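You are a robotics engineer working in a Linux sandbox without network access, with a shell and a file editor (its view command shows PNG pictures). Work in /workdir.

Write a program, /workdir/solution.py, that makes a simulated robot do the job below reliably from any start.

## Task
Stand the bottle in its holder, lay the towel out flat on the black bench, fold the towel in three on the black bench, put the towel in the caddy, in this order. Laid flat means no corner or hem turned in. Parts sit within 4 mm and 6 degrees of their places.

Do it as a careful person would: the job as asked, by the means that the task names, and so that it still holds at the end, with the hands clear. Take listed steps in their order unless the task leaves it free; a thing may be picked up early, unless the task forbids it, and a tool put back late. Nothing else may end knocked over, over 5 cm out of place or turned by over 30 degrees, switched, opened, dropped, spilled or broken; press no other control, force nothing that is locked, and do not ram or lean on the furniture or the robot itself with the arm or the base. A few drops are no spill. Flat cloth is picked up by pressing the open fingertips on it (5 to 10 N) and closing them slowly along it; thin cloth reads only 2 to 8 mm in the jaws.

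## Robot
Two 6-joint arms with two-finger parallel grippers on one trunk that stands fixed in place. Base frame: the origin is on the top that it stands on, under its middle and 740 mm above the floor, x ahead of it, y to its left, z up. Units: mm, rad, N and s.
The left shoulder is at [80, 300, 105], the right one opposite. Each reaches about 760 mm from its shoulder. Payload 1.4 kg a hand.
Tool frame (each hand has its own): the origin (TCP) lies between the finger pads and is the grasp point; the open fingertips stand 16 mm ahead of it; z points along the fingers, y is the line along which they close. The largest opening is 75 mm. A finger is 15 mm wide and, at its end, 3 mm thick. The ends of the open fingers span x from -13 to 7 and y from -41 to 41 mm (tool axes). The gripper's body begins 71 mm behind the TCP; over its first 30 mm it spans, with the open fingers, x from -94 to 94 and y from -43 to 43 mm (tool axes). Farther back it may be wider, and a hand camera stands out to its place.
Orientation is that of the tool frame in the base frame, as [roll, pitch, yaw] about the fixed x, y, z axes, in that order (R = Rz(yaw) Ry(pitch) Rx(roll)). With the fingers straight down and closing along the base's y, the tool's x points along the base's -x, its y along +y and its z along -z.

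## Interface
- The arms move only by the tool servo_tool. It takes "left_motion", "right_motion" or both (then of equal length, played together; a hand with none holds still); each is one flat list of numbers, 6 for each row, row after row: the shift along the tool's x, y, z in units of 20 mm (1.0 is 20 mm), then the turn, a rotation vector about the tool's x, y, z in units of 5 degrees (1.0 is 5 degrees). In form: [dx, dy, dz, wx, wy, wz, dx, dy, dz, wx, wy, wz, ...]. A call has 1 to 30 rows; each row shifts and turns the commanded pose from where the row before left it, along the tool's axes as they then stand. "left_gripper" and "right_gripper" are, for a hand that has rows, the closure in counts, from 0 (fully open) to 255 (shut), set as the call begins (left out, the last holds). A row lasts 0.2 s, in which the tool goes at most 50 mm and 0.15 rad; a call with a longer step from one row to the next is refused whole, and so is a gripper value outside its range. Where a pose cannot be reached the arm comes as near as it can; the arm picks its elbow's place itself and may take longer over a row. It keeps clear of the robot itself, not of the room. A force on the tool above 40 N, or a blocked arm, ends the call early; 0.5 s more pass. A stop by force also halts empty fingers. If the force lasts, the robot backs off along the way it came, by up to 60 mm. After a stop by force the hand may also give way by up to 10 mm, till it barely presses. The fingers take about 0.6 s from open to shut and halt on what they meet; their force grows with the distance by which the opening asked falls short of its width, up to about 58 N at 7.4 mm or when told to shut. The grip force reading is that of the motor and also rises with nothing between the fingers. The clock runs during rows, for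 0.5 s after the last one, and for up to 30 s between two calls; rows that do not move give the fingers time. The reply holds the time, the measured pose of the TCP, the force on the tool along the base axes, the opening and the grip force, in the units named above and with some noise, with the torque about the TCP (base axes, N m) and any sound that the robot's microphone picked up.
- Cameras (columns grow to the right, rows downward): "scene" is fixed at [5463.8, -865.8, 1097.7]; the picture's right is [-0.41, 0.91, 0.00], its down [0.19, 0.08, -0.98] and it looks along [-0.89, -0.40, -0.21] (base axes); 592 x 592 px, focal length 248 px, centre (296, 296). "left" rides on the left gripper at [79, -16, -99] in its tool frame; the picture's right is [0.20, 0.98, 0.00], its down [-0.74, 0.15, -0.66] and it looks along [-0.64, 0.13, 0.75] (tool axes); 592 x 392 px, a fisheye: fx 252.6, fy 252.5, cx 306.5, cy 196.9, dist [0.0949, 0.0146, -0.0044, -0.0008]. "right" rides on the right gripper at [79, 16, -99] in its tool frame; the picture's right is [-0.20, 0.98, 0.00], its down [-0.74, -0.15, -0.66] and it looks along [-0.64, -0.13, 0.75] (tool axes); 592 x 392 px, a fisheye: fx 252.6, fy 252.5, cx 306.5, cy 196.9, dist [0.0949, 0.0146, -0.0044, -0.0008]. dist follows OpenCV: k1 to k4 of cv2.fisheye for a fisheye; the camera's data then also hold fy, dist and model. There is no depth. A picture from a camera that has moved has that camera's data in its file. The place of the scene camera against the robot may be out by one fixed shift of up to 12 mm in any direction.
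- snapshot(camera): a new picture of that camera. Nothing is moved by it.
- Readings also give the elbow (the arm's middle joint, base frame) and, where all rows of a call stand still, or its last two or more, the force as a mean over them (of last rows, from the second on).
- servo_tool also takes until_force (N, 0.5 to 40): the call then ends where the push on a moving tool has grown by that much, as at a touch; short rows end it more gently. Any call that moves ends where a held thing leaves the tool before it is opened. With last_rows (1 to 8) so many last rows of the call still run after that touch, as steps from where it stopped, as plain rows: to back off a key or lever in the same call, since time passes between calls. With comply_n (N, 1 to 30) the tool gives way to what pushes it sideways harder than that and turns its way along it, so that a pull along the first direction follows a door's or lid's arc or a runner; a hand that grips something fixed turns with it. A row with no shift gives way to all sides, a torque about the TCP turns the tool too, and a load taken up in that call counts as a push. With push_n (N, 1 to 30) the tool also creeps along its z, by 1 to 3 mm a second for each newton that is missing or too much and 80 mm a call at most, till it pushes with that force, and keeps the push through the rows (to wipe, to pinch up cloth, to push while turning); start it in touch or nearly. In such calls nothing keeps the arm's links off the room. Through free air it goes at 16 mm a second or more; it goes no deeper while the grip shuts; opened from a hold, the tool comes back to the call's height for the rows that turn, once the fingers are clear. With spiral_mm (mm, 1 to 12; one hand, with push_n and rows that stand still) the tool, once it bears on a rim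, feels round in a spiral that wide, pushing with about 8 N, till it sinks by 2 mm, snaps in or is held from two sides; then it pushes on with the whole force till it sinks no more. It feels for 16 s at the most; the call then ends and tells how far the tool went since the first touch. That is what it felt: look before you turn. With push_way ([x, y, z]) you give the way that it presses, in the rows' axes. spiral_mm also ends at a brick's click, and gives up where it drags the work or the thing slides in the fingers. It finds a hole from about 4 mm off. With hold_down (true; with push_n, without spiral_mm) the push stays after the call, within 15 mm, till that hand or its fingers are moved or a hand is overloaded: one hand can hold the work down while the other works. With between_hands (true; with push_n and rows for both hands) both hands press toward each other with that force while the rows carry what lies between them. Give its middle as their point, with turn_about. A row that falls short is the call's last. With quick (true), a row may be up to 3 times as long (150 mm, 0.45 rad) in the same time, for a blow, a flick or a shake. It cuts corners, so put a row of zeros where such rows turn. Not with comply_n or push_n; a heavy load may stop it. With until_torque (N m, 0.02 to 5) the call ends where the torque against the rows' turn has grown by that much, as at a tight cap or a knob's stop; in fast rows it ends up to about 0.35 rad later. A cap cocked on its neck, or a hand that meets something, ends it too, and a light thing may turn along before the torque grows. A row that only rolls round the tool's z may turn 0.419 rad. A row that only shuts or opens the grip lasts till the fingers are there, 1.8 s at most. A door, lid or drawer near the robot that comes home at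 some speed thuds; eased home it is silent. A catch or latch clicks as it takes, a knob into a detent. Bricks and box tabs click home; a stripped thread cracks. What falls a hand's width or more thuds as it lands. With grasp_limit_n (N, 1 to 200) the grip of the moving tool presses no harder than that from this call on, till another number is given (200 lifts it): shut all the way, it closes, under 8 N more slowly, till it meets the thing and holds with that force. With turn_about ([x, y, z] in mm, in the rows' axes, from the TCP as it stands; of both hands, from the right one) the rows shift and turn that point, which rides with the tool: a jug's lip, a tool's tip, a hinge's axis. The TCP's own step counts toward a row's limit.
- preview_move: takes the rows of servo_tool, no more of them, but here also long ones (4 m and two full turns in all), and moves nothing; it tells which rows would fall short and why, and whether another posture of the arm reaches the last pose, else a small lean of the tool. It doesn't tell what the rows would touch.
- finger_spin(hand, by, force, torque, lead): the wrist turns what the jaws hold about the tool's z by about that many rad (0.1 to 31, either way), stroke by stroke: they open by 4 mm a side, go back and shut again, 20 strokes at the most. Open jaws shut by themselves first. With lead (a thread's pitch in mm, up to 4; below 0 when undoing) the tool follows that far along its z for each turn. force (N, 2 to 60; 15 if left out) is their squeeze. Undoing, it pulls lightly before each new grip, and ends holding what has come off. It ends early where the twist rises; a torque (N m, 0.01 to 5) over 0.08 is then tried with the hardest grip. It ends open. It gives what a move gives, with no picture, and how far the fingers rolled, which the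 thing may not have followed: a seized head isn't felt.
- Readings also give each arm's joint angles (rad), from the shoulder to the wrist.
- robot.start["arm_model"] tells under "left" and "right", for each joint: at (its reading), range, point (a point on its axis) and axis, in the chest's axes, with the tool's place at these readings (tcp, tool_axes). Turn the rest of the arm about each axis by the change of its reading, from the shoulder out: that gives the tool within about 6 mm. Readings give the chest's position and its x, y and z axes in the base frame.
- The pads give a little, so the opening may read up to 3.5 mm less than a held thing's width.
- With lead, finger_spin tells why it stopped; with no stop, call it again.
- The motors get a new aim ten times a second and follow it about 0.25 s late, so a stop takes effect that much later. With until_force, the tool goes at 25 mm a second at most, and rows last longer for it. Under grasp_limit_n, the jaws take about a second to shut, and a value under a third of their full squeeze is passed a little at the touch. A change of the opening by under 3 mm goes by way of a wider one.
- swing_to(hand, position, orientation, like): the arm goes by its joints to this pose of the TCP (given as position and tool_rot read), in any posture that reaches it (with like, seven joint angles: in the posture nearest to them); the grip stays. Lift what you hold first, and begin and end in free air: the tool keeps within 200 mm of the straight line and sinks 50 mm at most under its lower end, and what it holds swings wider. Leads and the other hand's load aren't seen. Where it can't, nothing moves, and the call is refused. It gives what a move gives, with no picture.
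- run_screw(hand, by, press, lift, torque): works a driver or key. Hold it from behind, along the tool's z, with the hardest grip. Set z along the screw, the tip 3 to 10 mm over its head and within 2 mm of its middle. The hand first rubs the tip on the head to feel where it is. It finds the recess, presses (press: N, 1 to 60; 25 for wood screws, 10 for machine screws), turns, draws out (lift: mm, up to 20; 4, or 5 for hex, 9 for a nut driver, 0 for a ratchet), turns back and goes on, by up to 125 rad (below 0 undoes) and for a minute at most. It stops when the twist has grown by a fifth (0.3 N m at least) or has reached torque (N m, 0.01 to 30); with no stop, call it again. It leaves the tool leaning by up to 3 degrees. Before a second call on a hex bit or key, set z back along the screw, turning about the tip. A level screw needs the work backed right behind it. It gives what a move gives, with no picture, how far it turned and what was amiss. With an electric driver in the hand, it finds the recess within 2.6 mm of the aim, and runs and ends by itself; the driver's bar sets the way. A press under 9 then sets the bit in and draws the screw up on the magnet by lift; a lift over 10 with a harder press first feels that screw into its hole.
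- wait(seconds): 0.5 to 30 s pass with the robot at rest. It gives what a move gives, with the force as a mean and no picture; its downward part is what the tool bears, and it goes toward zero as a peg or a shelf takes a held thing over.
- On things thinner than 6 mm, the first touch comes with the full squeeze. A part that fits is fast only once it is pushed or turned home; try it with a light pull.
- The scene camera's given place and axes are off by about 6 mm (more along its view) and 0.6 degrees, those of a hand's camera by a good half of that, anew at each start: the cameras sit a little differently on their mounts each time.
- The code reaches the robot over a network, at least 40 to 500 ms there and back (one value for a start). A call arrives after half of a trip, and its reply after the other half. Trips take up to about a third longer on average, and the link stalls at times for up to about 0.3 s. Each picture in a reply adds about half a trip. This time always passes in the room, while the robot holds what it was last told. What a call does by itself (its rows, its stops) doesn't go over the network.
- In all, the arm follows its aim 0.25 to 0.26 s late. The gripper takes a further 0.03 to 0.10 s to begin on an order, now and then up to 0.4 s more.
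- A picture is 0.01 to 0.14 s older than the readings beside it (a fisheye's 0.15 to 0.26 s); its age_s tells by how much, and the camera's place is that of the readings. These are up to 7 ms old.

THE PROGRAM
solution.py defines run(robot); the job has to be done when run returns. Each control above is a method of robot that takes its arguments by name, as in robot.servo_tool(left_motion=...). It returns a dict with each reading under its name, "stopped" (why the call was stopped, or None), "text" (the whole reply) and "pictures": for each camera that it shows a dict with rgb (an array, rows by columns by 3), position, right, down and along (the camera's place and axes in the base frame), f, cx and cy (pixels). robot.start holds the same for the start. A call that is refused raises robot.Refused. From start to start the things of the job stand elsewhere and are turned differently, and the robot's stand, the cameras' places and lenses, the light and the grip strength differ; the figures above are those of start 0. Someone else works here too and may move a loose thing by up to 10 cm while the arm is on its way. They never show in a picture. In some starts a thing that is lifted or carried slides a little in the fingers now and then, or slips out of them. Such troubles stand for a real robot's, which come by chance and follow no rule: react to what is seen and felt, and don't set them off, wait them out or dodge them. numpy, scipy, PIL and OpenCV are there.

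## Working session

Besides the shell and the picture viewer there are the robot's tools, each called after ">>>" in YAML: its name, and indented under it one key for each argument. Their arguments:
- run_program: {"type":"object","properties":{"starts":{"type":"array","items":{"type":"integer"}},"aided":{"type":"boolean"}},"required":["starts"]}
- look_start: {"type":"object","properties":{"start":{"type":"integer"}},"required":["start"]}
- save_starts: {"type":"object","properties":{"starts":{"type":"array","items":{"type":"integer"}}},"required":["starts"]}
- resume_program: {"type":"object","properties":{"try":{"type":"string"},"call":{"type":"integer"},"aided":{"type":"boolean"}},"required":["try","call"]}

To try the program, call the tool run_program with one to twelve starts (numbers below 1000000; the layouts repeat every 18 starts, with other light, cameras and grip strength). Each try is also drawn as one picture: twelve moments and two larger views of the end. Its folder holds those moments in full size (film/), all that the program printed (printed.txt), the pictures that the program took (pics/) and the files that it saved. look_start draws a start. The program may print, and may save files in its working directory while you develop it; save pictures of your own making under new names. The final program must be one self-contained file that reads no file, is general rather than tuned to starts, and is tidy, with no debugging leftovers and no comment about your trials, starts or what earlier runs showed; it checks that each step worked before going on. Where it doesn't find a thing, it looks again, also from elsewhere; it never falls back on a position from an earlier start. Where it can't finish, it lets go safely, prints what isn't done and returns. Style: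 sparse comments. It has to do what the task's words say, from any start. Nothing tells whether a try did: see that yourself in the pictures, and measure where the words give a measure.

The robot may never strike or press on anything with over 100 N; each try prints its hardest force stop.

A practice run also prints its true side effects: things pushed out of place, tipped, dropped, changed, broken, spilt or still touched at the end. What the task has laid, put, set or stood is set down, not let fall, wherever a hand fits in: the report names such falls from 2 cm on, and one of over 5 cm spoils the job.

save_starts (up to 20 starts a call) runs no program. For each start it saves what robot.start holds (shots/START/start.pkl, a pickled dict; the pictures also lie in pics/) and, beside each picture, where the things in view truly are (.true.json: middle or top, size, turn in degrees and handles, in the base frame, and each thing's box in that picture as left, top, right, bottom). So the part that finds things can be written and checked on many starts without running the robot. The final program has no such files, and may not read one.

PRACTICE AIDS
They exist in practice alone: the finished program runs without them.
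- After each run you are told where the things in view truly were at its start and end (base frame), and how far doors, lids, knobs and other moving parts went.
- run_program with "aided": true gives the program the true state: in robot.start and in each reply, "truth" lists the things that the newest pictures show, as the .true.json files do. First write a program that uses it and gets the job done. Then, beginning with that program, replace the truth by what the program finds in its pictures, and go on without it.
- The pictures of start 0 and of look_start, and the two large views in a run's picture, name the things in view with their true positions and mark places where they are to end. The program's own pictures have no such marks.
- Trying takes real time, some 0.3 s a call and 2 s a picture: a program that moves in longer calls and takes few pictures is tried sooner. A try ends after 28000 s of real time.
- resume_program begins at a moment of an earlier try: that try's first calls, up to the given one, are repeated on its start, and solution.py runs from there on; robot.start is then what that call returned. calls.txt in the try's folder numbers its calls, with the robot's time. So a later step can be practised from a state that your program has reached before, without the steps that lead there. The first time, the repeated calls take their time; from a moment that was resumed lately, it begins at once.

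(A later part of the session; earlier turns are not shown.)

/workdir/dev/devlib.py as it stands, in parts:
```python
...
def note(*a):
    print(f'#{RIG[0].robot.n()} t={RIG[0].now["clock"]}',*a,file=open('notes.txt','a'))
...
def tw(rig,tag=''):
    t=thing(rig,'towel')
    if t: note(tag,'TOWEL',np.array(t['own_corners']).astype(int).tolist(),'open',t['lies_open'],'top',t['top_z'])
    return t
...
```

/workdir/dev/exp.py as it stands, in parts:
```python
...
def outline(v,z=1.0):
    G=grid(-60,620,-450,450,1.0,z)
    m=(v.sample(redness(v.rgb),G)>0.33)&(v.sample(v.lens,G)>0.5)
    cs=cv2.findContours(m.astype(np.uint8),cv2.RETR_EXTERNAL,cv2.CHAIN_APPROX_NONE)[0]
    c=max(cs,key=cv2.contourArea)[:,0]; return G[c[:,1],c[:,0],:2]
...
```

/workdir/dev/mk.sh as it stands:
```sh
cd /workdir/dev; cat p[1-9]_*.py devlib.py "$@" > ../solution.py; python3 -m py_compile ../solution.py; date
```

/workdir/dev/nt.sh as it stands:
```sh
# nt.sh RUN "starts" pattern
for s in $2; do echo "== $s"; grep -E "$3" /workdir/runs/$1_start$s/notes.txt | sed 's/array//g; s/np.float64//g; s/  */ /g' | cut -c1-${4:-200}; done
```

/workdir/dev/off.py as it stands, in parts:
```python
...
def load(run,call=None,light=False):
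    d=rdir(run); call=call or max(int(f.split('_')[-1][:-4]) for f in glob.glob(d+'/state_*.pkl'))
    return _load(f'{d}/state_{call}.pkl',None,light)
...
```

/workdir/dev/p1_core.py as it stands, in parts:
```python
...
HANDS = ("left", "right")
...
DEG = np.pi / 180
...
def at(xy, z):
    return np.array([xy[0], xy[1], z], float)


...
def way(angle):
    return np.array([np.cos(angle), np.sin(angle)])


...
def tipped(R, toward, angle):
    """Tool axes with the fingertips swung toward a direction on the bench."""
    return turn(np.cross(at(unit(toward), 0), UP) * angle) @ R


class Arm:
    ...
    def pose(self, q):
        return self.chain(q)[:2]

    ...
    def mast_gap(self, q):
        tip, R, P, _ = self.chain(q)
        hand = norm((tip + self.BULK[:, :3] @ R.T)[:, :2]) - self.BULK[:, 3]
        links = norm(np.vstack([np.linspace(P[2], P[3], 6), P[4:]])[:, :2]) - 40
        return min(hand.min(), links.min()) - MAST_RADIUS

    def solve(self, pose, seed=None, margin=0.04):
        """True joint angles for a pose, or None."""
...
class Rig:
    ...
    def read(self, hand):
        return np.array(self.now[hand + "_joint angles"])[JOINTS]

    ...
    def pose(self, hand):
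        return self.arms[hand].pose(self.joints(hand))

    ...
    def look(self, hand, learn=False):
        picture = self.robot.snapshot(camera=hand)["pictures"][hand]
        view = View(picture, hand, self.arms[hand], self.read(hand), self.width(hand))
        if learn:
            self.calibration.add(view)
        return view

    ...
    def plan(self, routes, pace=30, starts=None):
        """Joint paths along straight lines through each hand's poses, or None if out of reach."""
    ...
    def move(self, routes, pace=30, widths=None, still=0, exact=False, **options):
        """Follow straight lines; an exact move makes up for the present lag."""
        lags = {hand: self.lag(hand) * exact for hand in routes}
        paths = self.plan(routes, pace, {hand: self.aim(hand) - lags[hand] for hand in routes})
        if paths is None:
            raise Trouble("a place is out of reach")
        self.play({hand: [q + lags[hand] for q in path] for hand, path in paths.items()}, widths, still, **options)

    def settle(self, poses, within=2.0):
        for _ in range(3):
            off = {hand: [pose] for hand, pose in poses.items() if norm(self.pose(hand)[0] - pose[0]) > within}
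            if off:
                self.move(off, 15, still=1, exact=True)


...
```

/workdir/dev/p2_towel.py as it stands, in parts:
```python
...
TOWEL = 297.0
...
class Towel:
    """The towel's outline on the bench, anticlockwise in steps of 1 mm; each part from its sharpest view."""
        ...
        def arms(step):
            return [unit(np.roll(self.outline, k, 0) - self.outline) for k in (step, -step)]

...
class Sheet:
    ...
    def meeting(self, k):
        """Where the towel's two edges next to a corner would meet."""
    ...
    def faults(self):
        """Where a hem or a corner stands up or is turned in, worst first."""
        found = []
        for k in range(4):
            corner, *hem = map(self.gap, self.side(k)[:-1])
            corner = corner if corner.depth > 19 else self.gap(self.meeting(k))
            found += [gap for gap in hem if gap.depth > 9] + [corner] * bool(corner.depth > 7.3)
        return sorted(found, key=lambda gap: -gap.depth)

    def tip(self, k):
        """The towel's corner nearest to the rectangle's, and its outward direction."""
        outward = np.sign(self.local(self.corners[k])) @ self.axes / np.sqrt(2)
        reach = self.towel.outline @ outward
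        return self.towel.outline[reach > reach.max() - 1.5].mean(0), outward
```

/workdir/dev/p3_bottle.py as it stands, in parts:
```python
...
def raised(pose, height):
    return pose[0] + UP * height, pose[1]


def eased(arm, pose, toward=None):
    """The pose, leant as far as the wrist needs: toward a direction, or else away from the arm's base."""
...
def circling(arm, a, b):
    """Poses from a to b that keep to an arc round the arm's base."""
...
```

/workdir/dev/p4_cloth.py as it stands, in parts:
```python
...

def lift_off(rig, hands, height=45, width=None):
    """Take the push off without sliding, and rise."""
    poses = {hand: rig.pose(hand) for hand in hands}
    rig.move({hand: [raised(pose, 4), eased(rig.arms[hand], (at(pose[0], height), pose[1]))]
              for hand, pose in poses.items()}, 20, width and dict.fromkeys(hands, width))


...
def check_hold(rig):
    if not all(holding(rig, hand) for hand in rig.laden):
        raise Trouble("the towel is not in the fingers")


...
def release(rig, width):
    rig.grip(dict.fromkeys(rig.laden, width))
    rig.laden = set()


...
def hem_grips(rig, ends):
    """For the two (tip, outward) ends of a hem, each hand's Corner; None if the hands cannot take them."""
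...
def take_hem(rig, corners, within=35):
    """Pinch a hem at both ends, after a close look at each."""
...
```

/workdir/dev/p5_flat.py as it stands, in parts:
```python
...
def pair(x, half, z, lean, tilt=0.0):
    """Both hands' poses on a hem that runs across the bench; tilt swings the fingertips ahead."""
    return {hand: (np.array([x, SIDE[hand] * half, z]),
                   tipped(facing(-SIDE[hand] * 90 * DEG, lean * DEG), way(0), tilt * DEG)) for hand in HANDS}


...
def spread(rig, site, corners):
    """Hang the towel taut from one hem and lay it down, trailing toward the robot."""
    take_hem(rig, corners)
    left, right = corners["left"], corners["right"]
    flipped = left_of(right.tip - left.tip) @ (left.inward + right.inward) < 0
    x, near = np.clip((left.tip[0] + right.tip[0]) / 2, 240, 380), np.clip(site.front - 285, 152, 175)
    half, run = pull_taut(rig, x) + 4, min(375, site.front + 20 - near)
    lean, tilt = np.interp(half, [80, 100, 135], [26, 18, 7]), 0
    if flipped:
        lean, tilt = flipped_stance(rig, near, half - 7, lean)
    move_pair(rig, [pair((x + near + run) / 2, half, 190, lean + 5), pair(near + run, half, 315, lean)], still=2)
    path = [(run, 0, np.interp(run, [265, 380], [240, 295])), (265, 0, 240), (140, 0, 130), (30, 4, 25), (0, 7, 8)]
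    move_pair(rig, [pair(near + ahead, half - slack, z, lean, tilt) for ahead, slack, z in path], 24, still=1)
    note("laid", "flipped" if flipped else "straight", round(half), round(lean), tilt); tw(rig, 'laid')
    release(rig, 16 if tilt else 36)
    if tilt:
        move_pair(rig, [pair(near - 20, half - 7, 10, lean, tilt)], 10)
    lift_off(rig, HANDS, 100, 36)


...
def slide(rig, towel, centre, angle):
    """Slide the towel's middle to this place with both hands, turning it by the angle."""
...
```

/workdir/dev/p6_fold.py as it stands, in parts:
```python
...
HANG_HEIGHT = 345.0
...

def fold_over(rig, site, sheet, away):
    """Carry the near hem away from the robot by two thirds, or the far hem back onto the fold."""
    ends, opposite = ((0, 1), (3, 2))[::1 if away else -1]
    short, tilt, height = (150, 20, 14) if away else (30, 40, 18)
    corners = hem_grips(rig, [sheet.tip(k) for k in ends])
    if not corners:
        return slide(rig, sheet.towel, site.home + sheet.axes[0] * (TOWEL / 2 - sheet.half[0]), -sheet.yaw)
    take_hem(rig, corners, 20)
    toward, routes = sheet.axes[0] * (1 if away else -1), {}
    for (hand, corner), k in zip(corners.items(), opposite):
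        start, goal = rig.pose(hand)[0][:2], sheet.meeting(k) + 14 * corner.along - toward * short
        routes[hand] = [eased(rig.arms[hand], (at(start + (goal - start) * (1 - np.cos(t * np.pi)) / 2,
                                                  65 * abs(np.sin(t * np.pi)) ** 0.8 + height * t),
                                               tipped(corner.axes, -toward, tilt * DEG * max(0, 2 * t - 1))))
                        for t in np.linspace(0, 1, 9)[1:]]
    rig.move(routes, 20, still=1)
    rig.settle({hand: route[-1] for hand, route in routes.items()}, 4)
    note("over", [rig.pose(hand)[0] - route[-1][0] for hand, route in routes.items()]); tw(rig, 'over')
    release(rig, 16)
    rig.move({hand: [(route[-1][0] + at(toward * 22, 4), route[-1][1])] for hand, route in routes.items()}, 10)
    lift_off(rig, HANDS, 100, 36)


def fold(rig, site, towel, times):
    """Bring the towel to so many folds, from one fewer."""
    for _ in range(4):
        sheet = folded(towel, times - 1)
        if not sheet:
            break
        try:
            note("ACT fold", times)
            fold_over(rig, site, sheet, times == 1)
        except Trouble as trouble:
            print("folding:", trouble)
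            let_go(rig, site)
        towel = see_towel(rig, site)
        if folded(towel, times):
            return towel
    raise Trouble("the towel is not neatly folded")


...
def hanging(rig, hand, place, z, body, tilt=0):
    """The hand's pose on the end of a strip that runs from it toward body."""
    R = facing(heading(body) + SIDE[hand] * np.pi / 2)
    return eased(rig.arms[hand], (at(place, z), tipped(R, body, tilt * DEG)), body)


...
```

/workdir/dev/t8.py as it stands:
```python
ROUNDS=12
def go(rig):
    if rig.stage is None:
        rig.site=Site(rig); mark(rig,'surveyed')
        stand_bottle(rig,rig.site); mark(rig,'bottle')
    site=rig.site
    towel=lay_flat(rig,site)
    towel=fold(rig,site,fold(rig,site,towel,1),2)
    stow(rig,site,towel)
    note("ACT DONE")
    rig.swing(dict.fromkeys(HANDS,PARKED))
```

```bash
cd /workdir/dev; sed -i 's/corner if corner.depth > 19 else/corner if corner.depth > 25 else/' p2_towel.py; cat > q.py <<'E'
from off import *
rig=load('044_start17',125,light=True); arm=rig.arms['left']; hand='left'
body=np.array([0,-1.]); place=np.array([285,136.])
route=[hanging(rig,hand,place+body*a,z,body,t) for a,z,t in ((0,0,0),(0, 30, 0), (35, 120, 20), (85, 240, 42), (115, HANG_HEIGHT, 52))]
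print([(r[1][:,2]*100).round() for r in route])
q=arm.solve(route[0]); P=rig.plan({hand:route[1:]},24,{hand:q}); print(P and len(P[hand]), [int(arm.mast_gap(x)) for x in P[hand][::3]])
for bay in ((315,600),(215,550),(265,500),(315,450),(195,450),(415,450),(415,600)):
    bay=np.array(bay,float); body=way(0)
    over=hanging(rig,hand,bay+body*108,HANG_HEIGHT,body,52)
    path = ((108, 310, 52), (102, 275, 48), (68, 240, 42), (12, 185, 32), (-44, 120, 20), (-94, 60, 10), (-122, 18, 0))
    r2=[hanging(rig, hand, bay + body * a, z, body, t) for a, z, t in path]
    Q=rig.plan({hand:circling(arm,route[-1],over)+r2},24,{hand:P[hand][-1]})
    print(bay,Q and len(Q[hand]),[int(np.arcsin(r[1][0,2])/DEG) for r in [over]+r2],[int(r[1][1,2]*100) for r in [over]+r2])
E
python3 q.py; grep -h "caddy top" /workdir/runs/*_start[25]/printed.txt | head -2; ls /workdir/shots 2>/dev/null | head -3; python3 - <<'E'
import json,glob
for s in (2,5):
    for f in glob.glob(f'/workdir/shots/{s}/**/*.true.json',recursive=True):
        for t in (lambda j: j if isinstance(j,list) else j.get('things',[]))(json.load(open(f))):
            if 'caddy' in t['name']: print(s,t)
E
sh mk.sh t8.py
```

```text
[array([   0.,    0., -100.]), array([   0.,    0., -100.]), array([  0., -34., -94.]), array([  0., -67., -74.]), array([  0., -82., -57.])]
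18 [166, 167, 169, 166, 162, 158]
[315. 600.] 53 [60, 51, 47, 41, 31, 19, 9, 0] [0, 0, 0, 0, 0, 0, 0, 0]
[215. 550.] 50 [57, 51, 47, 41, 31, 19, 9, 0] [0, 0, 0, 0, 0, 0, 0, 0]
[265. 500.] 46 [51, 51, 47, 41, 31, 19, 9, 0] [0, 0, 0, 0, 0, 0, 0, 0]
[315. 450.] 46 [51, 51, 47, 41, 31, 19, 9, 0] [0, 0, 0, 0, 0, 0, 0, 0]
[195. 450.] 45 [54, 51, 47, 41, 31, 19, 9, 0] [0, 0, 0, 0, 0, 0, 0, 0]
[415. 450.] 46 [51, 51, 47, 41, 31, 19, 9, 0] [0, 0, 0, 0, 0, 0, 0, 0]
[415. 600.] 54 [66, 60, 53, 44, 31, 19, 9, 0] [0, 0, 0, 0, 0, 0, 0, 0]
0
1
10
2 {'name': 'caddy', 'top': [135.0, -600.0, 4.0], 'size': [153.0, 344.0], 'yaw': -90.0}
2 {'name': 'caddy', 'centre': [135.0, -630.0, 21.0], 'size': [220.0, 350.0, 42.0], 'yaw': -90.0, 'tilt': 0, 'foot_top_z': [0.0, 42.0], 'box': [446, 306, 465, 315]}
2 {'name': 'caddy', 'top': [135.0, -600.0, 4.0], 'size': [153.0, 344.0], 'yaw': -90.0}
2 {'name': 'caddy', 'centre': [135.0, -630.0, 21.0], 'size': [220.0, 350.0, 42.0], 'yaw': -90.0, 'tilt': 0, 'foot_top_z': [0.0, 42.0], 'box': [-16, -84, 134, 138]}
2 {'name': 'caddy', 'top': [135.0, -600.0, 4.0], 'size': [153.0, 344.0], 'yaw': -90.0}
2 {'name': 'caddy', 'centre': [135.0, -630.0, 21.0], 'size': [220.0, 350.0, 42.0], 'yaw': -90.0, 'tilt': 0, 'foot_top_z': [0.0, 42.0]}
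5 {'name': 'caddy', 'top': [135.0, -600.0, 4.0], 'size': [153.0, 344.0], 'yaw': -90.0}
5 {'name': 'caddy', 'centre': [135.0, -630.0, 21.0], 'size': [220.0, 350.0, 42.0], 'yaw': -90.0, 'tilt': 0, 'foot_top_z': [0.0, 42.0], 'box': [490, 302, 512, 312]}
5 {'name': 'caddy', 'top': [135.0, -600.0, 4.0], 'size': [153.0, 344.0], 'yaw': -90.0}
5 {'name': 'caddy', 'centre': [135.0, -630.0, 21.0], 'size': [220.0, 350.0, 42.0], 'yaw': -90.0, 'tilt': 0, 'foot_top_z': [0.0, 42.0], 'box': [-18, -65, 125, 165]}
5 {'name': 'caddy', 'top': [135.0, -600.0, 4.0], 'size': [153.0, 344.0], 'yaw': -90.0}
5 {'name': 'caddy', 'centre': [135.0, -630.0, 21.0], 'size': [220.0, 350.0, 42.0], 'yaw': -90.0, 'tilt': 0, 'foot_top_z': [0.0, 42.0]}
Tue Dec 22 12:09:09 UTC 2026
```

>>> resume_program:
  try: "044_start17"
  call: 96
  aided: true

```text
start 17: the program ran to its end; ended at 335 s after 84 calls; force stops 0; side effects: none; picture: runs/045_start17/film.png
truly, at the start (base frame, mm): towel middle [336.0, 73.0, 14.0], its own corners [[371.0, 32.0, 4.0], [415.0, 89.0, 1.0], [233.0, 126.0, 1.0], [231.0, -27.0, 1.0]], 36% lying open; black bench top [125.0, 300.0, 0.0], turned 90.0 degrees; caddy top [265.0, 600.0, 4.0], turned 90.0 degrees; caddy middle [265.0, 630.0, 21.0], turned 90.0 degrees
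truly, at the end (base frame, mm): towel middle [314.0, 10.0, 3.0], its own corners [[270.0, -140.0, 19.0], [267.0, 152.0, 15.0], [417.0, 162.0, 9.0], [429.0, -130.0, 12.0]], 61% lying open; black bench top [125.0, 300.0, 0.0], turned 90.0 degrees
laying the towel out: a move was stopped (out of reach)
TROUBLE the towel is not neatly folded
```

```bash
cd /workdir/dev; sed 's/array//g; s/np.float64//g; s/  */ /g' /workdir/runs/045_start17/notes.txt | grep -v MARK | cut -c1-170 | head -50; python3 seq.py 1.1 4 045_start17
```

```text
from 044_start17 96 look
#99 t=176.2 look TOWEL [[163, -144, 15], [162, 148, 14], [436, 154, 10], [432, -136, 16]] open 0.98 top 16.0
#99 t=176.2 ACT flatten 10 [ 433.6 -135.2]
#108 t=193.8 look TOWEL [[163, -143, 15], [162, 148, 14], [436, 154, 10], [435, -135, 13]] open 0.98 top 16.0
#108 t=193.8 ACT flatten 9 [155.8 148.9]
#119 t=216.1 look TOWEL [[163, -143, 15], [152, 150, 16], [436, 154, 10], [435, -135, 13]] open 0.99 top 16.0
#119 t=216.1 ACT flatten 9 [ 156.1 -140.3]
#130 t=238.8 look TOWEL [[149, -144, 13], [152, 150, 16], [436, 153, 10], [433, -137, 13]] open 0.99 top 16.0
#130 t=238.8 ACT nudge 8 [ 433.5 -135.6]
#135 t=248.7 stroked {'right': ([[418, -115], [397, -86]], ([404.4, -88.4, 1.8]))}
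#139 t=255.4 look TOWEL [[149, -144, 13], [152, 150, 16], [436, 153, 10], [434, -135, 13]] open 0.99 top 16.0
#139 t=255.4 ACT nudge 8 [ 433.9 -134.7]
#144 t=265.3 stroked {'right': ([[417, -115], [394, -87]], ([405.8, -89.2, 1.8]))}
#148 t=272.1 look TOWEL [[149, -144, 13], [152, 150, 16], [436, 153, 10], [433, -135, 14]] open 0.99 top 16.0
#148 t=272.1 ACT wipe 9 [ 434. -135.1]
#153 t=283.6 stroked {'right': ([[412, -131], [465, -131]], ([ 434.9, -128.1, 2. ])), 'left': ([[210, -132], [210, -132]], ([ 218.9, -131.2, 2.1]))}
#154 t=283.6 [short] left hand out of reach, approached as far as the arm can: row 4 (row 4: the arm would meet the other arm; short by 4.0 mm and 0.0 rad)
#164 t=304.4 look TOWEL [[156, -148, 13], [152, 146, 16], [436, 156, 10], [443, -135, 12]] open 0.99 top 16.0
#164 t=304.4 ACT flat
#164 t=304.4 folded 0 290 4.6
#164 t=304.4 ACT fold 1
#168 t=312.4 corner left [149.6 144.5] [158.2 144.8]
#169 t=312.4 corner right [ 152.7 -143.5] [ 157.2 -142.7]
#172 t=318.7 pinched [1.8, 2.4]
#173 t=322.9 over [([-0.9, -2.4, 1.3]), ([0.8, 2.5, 0.9])]
#173 t=322.9 over TOWEL [[304, -135, 33], [289, 149, 27], [416, 162, 10], [430, -130, 12]] open 0.62 top 33.0
#180 t=335.2 look TOWEL [[270, -140, 19], [267, 152, 15], [417, 162, 9], [429, -130, 12]] open 0.61 top 19.0
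#180 t=335.2 folded 1 179 None
#180 t=335.2 folded 0 179 None
#180 t=335.2 Traceback (most recent call last):
 File "solution.py", line 1856, in run
 try: go(rig)
 ~~^^^^^
 File "solution.py", line 1869, in go
 towel=fold(rig,site,fold(rig,site,towel,1),2)
 ~~~~^^^^^^^^^^^^^^^^^^
 File "solution.py", line 1691, in fold
 raise Trouble("the towel is not neatly folded")
<run_path>.Trouble: the towel is not neatly folded

#180 t=335.2 real time in calls 285
```

View /workdir/pics/m.png

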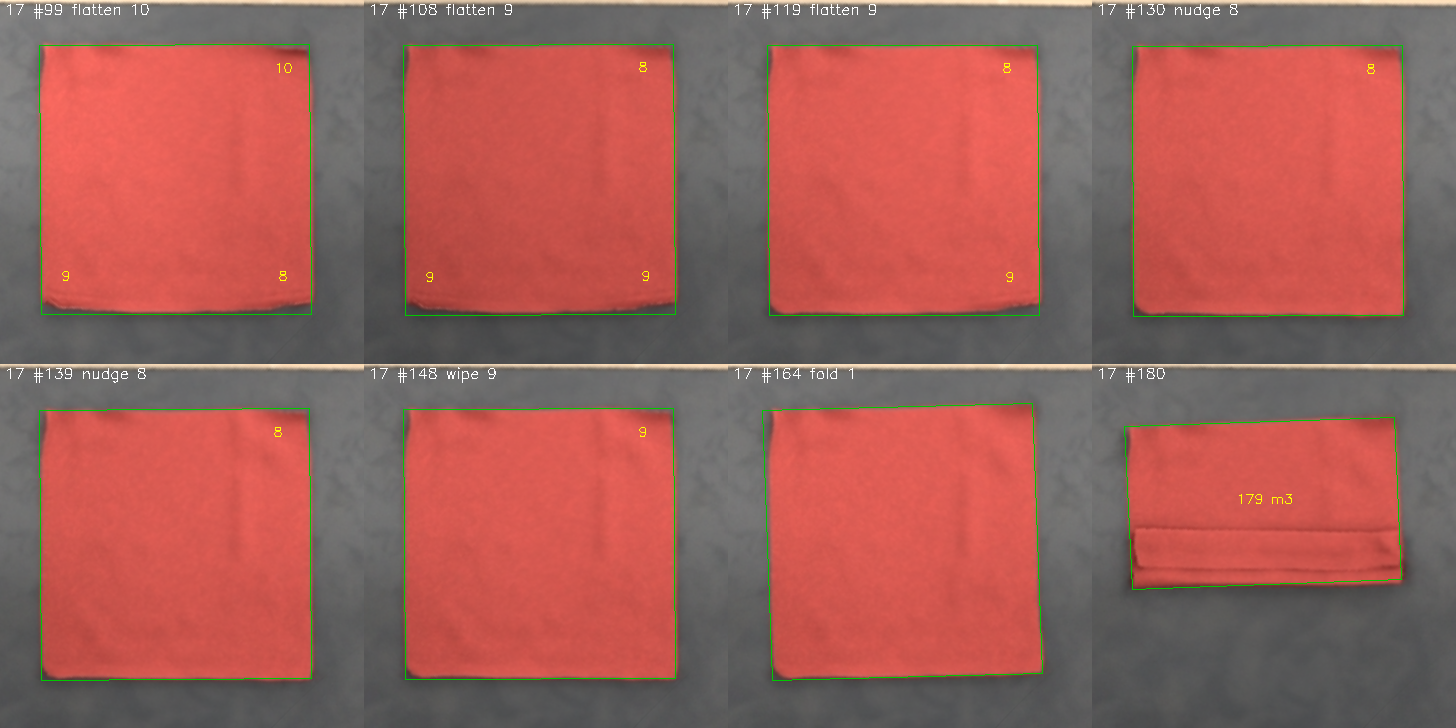

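```bash
cd /workdir/dev; cat > q.py <<'E'
from off import *
rig=load('044_start17',125,light=True); arm=rig.arms['left']
for x in (250,290,330,360):
    out=[]
    for lean in (7,15,22,30):
        ok=[t for t in range(0,60,3) if all(arm.solve(pair(x+d,134,12,lean,-t)['left'],margin=0.06) is not None for d in (0,40))]
        out.append(max(ok) if ok else None)
    print('back',x,out)
for x in (230,270,300):
    out=[]
    for lean in (7,15,22,30):
        ok=[t for t in range(0,70,3) if all((q:=arm.solve(pair(x-d,134,12,lean,t)['left'],margin=0.06)) is not None and arm.mast_gap(q)>15 for d in (0,45))]
        out.append(max(ok) if ok else None)
    print('ahead',x,out)
E
python3 q.py
```

```text
back 250 [30, 36, 39, 42]
back 290 [27, 30, 33, 36]
back 330 [21, 24, 27, 30]
back 360 [18, 21, 21, 24]
ahead 230 [36, 51, 54, 42]
ahead 270 [54, 63, 51, 42]
ahead 300 [69, 63, 51, 42]
```

```bash
cd /workdir/dev; python3 - <<'E'
s=open('p6_fold.py').read()
a=s.index('def fold_over('); b=s.index('def fold(')
s=s[:a]+'''def edge_shift(view, corner, toward, along):
    """How far the towel's edge beside a corner has moved this way."""
    close = Towel([view])
    offsets = close.outline[~close.hidden] - corner if close.found else np.zeros((0, 2))
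    shifts = offsets[(abs(offsets @ along - 50) < 30) & (abs(offsets @ toward) < 40)] @ toward
    note("shift", len(shifts), len(shifts) and round(np.median(shifts), 1))
    return np.median(shifts) if len(shifts) > 20 else -12


def fold_over(rig, site, sheet, away):
    """Carry the near hem two thirds across the towel, or the far hem back onto the fold."""
    ends, opposite = ((0, 1), (3, 2))[::1 if away else -1]
    short, tilt, height = (146, 34, 10) if away else (42, 42, 14)
    corners = hem_grips(rig, [sheet.tip(k) for k in ends])
    if not corners:
        return slide(rig, sheet.towel, site.home + sheet.axes[0] * (TOWEL / 2 - sheet.half[0]), -sheet.yaw)
    take_hem(rig, corners, 22)
    toward, starts = sheet.axes[0] * (1 if away else -1), {hand: rig.pose(hand)[0][:2] for hand in HANDS}
    goals = {hand: sheet.meeting(k) + 16 * corners[hand].along - toward * short for hand, k in zip(HANDS, opposite)}

    def arc(hand, t, beyond=0):
        place = starts[hand] + (goals[hand] - starts[hand]) * (1 - np.cos(t * np.pi)) / 2 + toward * beyond
        R = tipped(tipped(corners[hand].axes, corners[hand].along, 12 * DEG * t), -toward, tilt * DEG * max(0, 2 * t - 1))
        return eased(rig.arms[hand], (at(place, 65 * abs(np.sin(t * np.pi)) ** 0.8 + height * t), R))

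    rig.move({hand: [arc(hand, k / 8) for k in (1, 2, 3, 4)] for hand in HANDS}, 20, still=2)
    check_hold(rig)
    for hand, k in zip(HANDS, opposite):
        goals[hand] = goals[hand] + toward * edge_shift(rig.look(hand), sheet.meeting(k), toward, corners[hand].along)
    rig.move({hand: [arc(hand, k / 8) for k in (5, 6, 7, 8)] for hand in HANDS}, 20, still=1)
    rig.settle({hand: arc(hand, 1) for hand in HANDS}, 4)
    note("over", [rig.pose(hand)[0] - arc(hand, 1)[0] for hand in HANDS], [rig.pose(hand)[1][0, 2].round(2) for hand in HANDS]); tw(rig, 'over')
    release(rig, 16)
    rig.move({hand: [raised(arc(hand, 1, 48), 3)] for hand in HANDS}, 12)
    lift_off(rig, HANDS, 90)


'''+s[b:]
open('p6_fold.py','w').write(s)
s=open('p5_flat.py').read()
s=s.replace("lift_off(rig, HANDS, 100, 36)","lift_off(rig, HANDS, 110)")
open('p5_flat.py','w').write(s)
s=open('p4_cloth.py').read()
s=s.replace("def lift_off(rig, hands, height=45, width=None):","def lift_off(rig, hands, height=45):").replace(", 20, width and dict.fromkeys(hands, width))",", 20)")
open('p4_cloth.py','w').write(s)
E
sh mk.sh t8.py
```

```text
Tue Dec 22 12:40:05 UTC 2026
```

>>> resume_program:
  try: "045_start17"
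  call: 164
  aided: true

```text
start 17: the program ran to its end; ended at 403 s after 58 calls; force stops 0; side effects: none; picture: runs/046_start17/film.png
truly, at the start (base frame, mm): towel middle [336.0, 73.0, 14.0], its own corners [[371.0, 32.0, 4.0], [415.0, 89.0, 1.0], [233.0, 126.0, 1.0], [231.0, -27.0, 1.0]], 36% lying open; black bench top [125.0, 300.0, 0.0], turned 90.0 degrees; caddy top [265.0, 600.0, 4.0], turned 90.0 degrees; caddy middle [265.0, 630.0, 21.0], turned 90.0 degrees
truly, at the end (base frame, mm): lens cleaner bottle middle [305.0, 709.0, 57.0], turned 28.0 degrees; towel middle [274.0, 5.0, 3.0], its own corners [[309.0, -145.0, 2.0], [309.0, 149.0, 3.0], [229.0, 152.0, 12.0], [224.0, -129.0, 7.0]], 35% lying open; black bench top [125.0, 300.0, 0.0], turned 90.0 degrees; caddy top [265.0, 600.0, 4.0], turned 90.0 degrees; caddy middle [265.0, 630.0, 21.0], turned 90.0 degrees
stowing: the caddy is not to be seen
TROUBLE the caddy is not to be seen
```

```bash
cd /workdir/dev; ls; wc -l p*.py t8.py devlib.py off.py; cat t8.py; cat devlib.py; ls /workdir /workdir/*/ | head -100
```

```text
acts.sh
ana.py
ana2.py
ana3.py
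ana4.py
ana5.py
ba.py
cam.py
chk.py
cv.py
cz.pkl
cz.py
design.py
devlib.py
exp.py
geo.py
geo2.py
geo3.py
kin.py
last.sh
mk.sh
mont.py
mot.py
nt.sh
off.py
old_p4.txt
ov.py
p1_core.py
p2_sight.py
p2_towel.py
p3_bottle.py
p4_cloth.py
p5_flat.py
p6_fold.py
q.py
s1.py
s2.py
s3.py
s4.py
s5.py
s6.py
s7.py
s8.py
seq.py
sq.py
stiff.py
t1.py
t2.py
t3.py
t4.py
t5.py
t6.py
t7.py
t8.py
t9.py
td.py
view_search.py
ws.py
  546 p1_core.py
  226 p2_sight.py
  160 p2_towel.py
  298 p3_bottle.py
  180 p4_cloth.py
  225 p5_flat.py
  167 p6_fold.py
   11 t8.py
   73 devlib.py
   43 off.py
 1929 total
ROUNDS=12
def go(rig):
    if rig.stage is None:
        rig.site=Site(rig); mark(rig,'surveyed')
        stand_bottle(rig,rig.site); mark(rig,'bottle')
    site=rig.site
    towel=lay_flat(rig,site)
    towel=fold(rig,site,fold(rig,site,towel,1),2)
    stow(rig,site,towel)
    note("ACT DONE")
    rig.swing(dict.fromkeys(HANDS,PARKED))


import pickle, time, os, traceback, gzip
np.set_printoptions(precision=1,suppress=True,linewidth=170)
RIG=[]
def note(*a):
    print(f'#{RIG[0].robot.n()} t={RIG[0].now["clock"]}',*a,file=open('notes.txt','a'))
class Spy:
    def __init__(s,robot,offset=0):
        s._r=robot; s.start=robot.start; s.Refused=robot.Refused; s.log=[('start',{},robot.start)]; s.offset=offset
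    def n(s): return len(s.log)-1+s.offset
    def __getattr__(s,name):
        def f(**kw):
            t=time.time(); r=getattr(s._r,name)(**kw); r['_real']=time.time()-t; r['_sent']=dict(RIG[0].sent) if RIG else None; s.log.append((name,kw,r))
            if r.get('stopped'): note('   [stopped]',r['stopped'])
            for l in r.get('text','').split('\n') if name!='preview_move' else ():
                if 'out of reach' in l: note('   [short]',l)
            return r
        return f
def thing(rig,name,key='centre'):
    for _,_,r in rig.robot.log[::-1]:
        for t in r.get('truth') or []:
            if name in t['name'] and key in t: return t
def show(rig,h,tag=''):
    p,R=rig.pose(h); print(f'#{rig.robot.n()} t={rig.now["clock"]} {tag} {h} tip',p,'z',(R[:,2]*100),'F',rig.force(h),'w',rig.width(h),rig.now[h+'_gripper_force'])
def tw(rig,tag=''):
    t=thing(rig,'towel')
    if t: note(tag,'TOWEL',np.array(t['own_corners']).astype(int).tolist(),'open',t['lies_open'],'top',t['top_z'])
    return t
class _P(pickle.Pickler):
    def persistent_id(s,o):
        if isinstance(o,Spy): return 'SPY'
        if isinstance(o,type) and globals().get(o.__name__) is o: return o.__name__
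        if isinstance(o,np.ndarray) and o.shape==GRAIN.shape[:2]: return 'NONE'
def _load(path,spy,light=False):
    class U(pickle.Unpickler):
        def persistent_load(s,k): return spy if k=='SPY' else None if k=='NONE' else globals()[k]
    rig=U(open(path,'rb')).load()
    if 'aim' in rig.__dict__:
        aim=rig.__dict__.pop('aim'); rig.sent={h:aim[h]-(rig.arms[h].error(aim[h])-rig.arms[h].errors[:6]) for h in HANDS}
    for v in (rig.calibration.views if rig.calibration else [])+list(getattr(getattr(rig,'site',None),'views',[])):
        if 'rgb' in v.__dict__: v.raw=v.__dict__.pop('rgb')
    if not hasattr(rig,'laden'): rig.laden=set()
    if hasattr(rig,'site'): rig.site.home=np.array([min(rig.site.front - TOWEL / 2 - 6, 305), 0])
    old=not hasattr(rig.arms['left'],'tint')
    for a in rig.arms.values() if old else (): a.tint=np.ones(3,np.float32)
    if rig.calibration and not light:
        rig.calibration.grains=[bench_grain(v) for v in rig.calibration.views]
        if old: balance(rig)
    return rig
def mark(rig,tag=''):
    note('MARK',tag)
    _P(open(f'state_{rig.robot.n()}.pkl','wb'),4).dump(rig)
def run(robot):
    if robot.start.get('clock',0)>0:
        import glob,re
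        best=None
        for f in sorted(glob.glob('/workdir/runs/*/notes.txt'))[::-1]:
            for m in re.finditer(r'#(\d+) t=([\d.]+) MARK (\w*)',open(f).read()):
                if abs(float(m[2])-robot.start["clock"])<4 and best is None:
                    spy=Spy(robot,int(m[1])); rig=_load(os.path.dirname(f)+f'/state_{m[1]}.pkl',spy)
                    if 'left_position' not in robot.start or all(abs(np.array(rig.now[h+'_joint angles'])-robot.start[h+'_joint angles']).max()<0.01 for h in HANDS): best=f,m[1],m[3]
        if best is None: print("NO STATE",robot.start["clock"],list(robot.start),robot.start.get("left_joint angles")); return
        if 'left_position' in robot.start: rig.now=robot.start
        rig.stage=best[2]; print('from',best[0].split('/')[3],*best[1:],file=open('notes.txt','a'))
    else: spy=Spy(robot); rig=Rig(spy); rig.stage=None
    RIG.append(rig)
    try: go(rig)
    except Trouble as t: print('TROUBLE',t); note(traceback.format_exc())
    except Exception: print(traceback.format_exc()[-600:])
    finally:
        pickle.dump(spy.log,open('log.pkl','wb')); mark(rig,'end')
        note('real time in calls',round(sum(r.get('_real',0) for _,_,r in spy.log)))
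/workdir:
__pycache__
dev
pics
runs
shots
solution.py
start0

/workdir/__pycache__/:
solution.cpython-313.pyc

/workdir/dev/:
acts.sh
ana.py
ana2.py
ana3.py
ana4.py
ana5.py
ba.py
cam.py
chk.py
cv.py
cz.pkl
cz.py
design.py
devlib.py
exp.py
geo.py
geo2.py
geo3.py
kin.py
last.sh
mk.sh
mont.py
mot.py
nt.sh
off.py
old_p4.txt
ov.py
p1_core.py
p2_sight.py
p2_towel.py
p3_bottle.py
p4_cloth.py
p5_flat.py
p6_fold.py
q.py
s1.py
s2.py
s3.py
s4.py
s5.py
s6.py
s7.py
s8.py
seq.py
sq.py
stiff.py
t1.py
t2.py
t3.py
t4.py
t5.py
t6.py
t7.py
t8.py
t9.py
td.py
view_search.py
ws.py

/workdir/pics/:
m.png
m1.png
ov0.png
ov1.png
ov2.png
starts.png

/workdir/runs/:
003_start4
004_start4
005_start0
005_start4
006_start4
007_start0
007_start1
007_start10
007_start11
007_start2
007_start3
007_start4
007_start5
007_start6
007_start7
007_start8
007_start9
008_start11
009_start11
```

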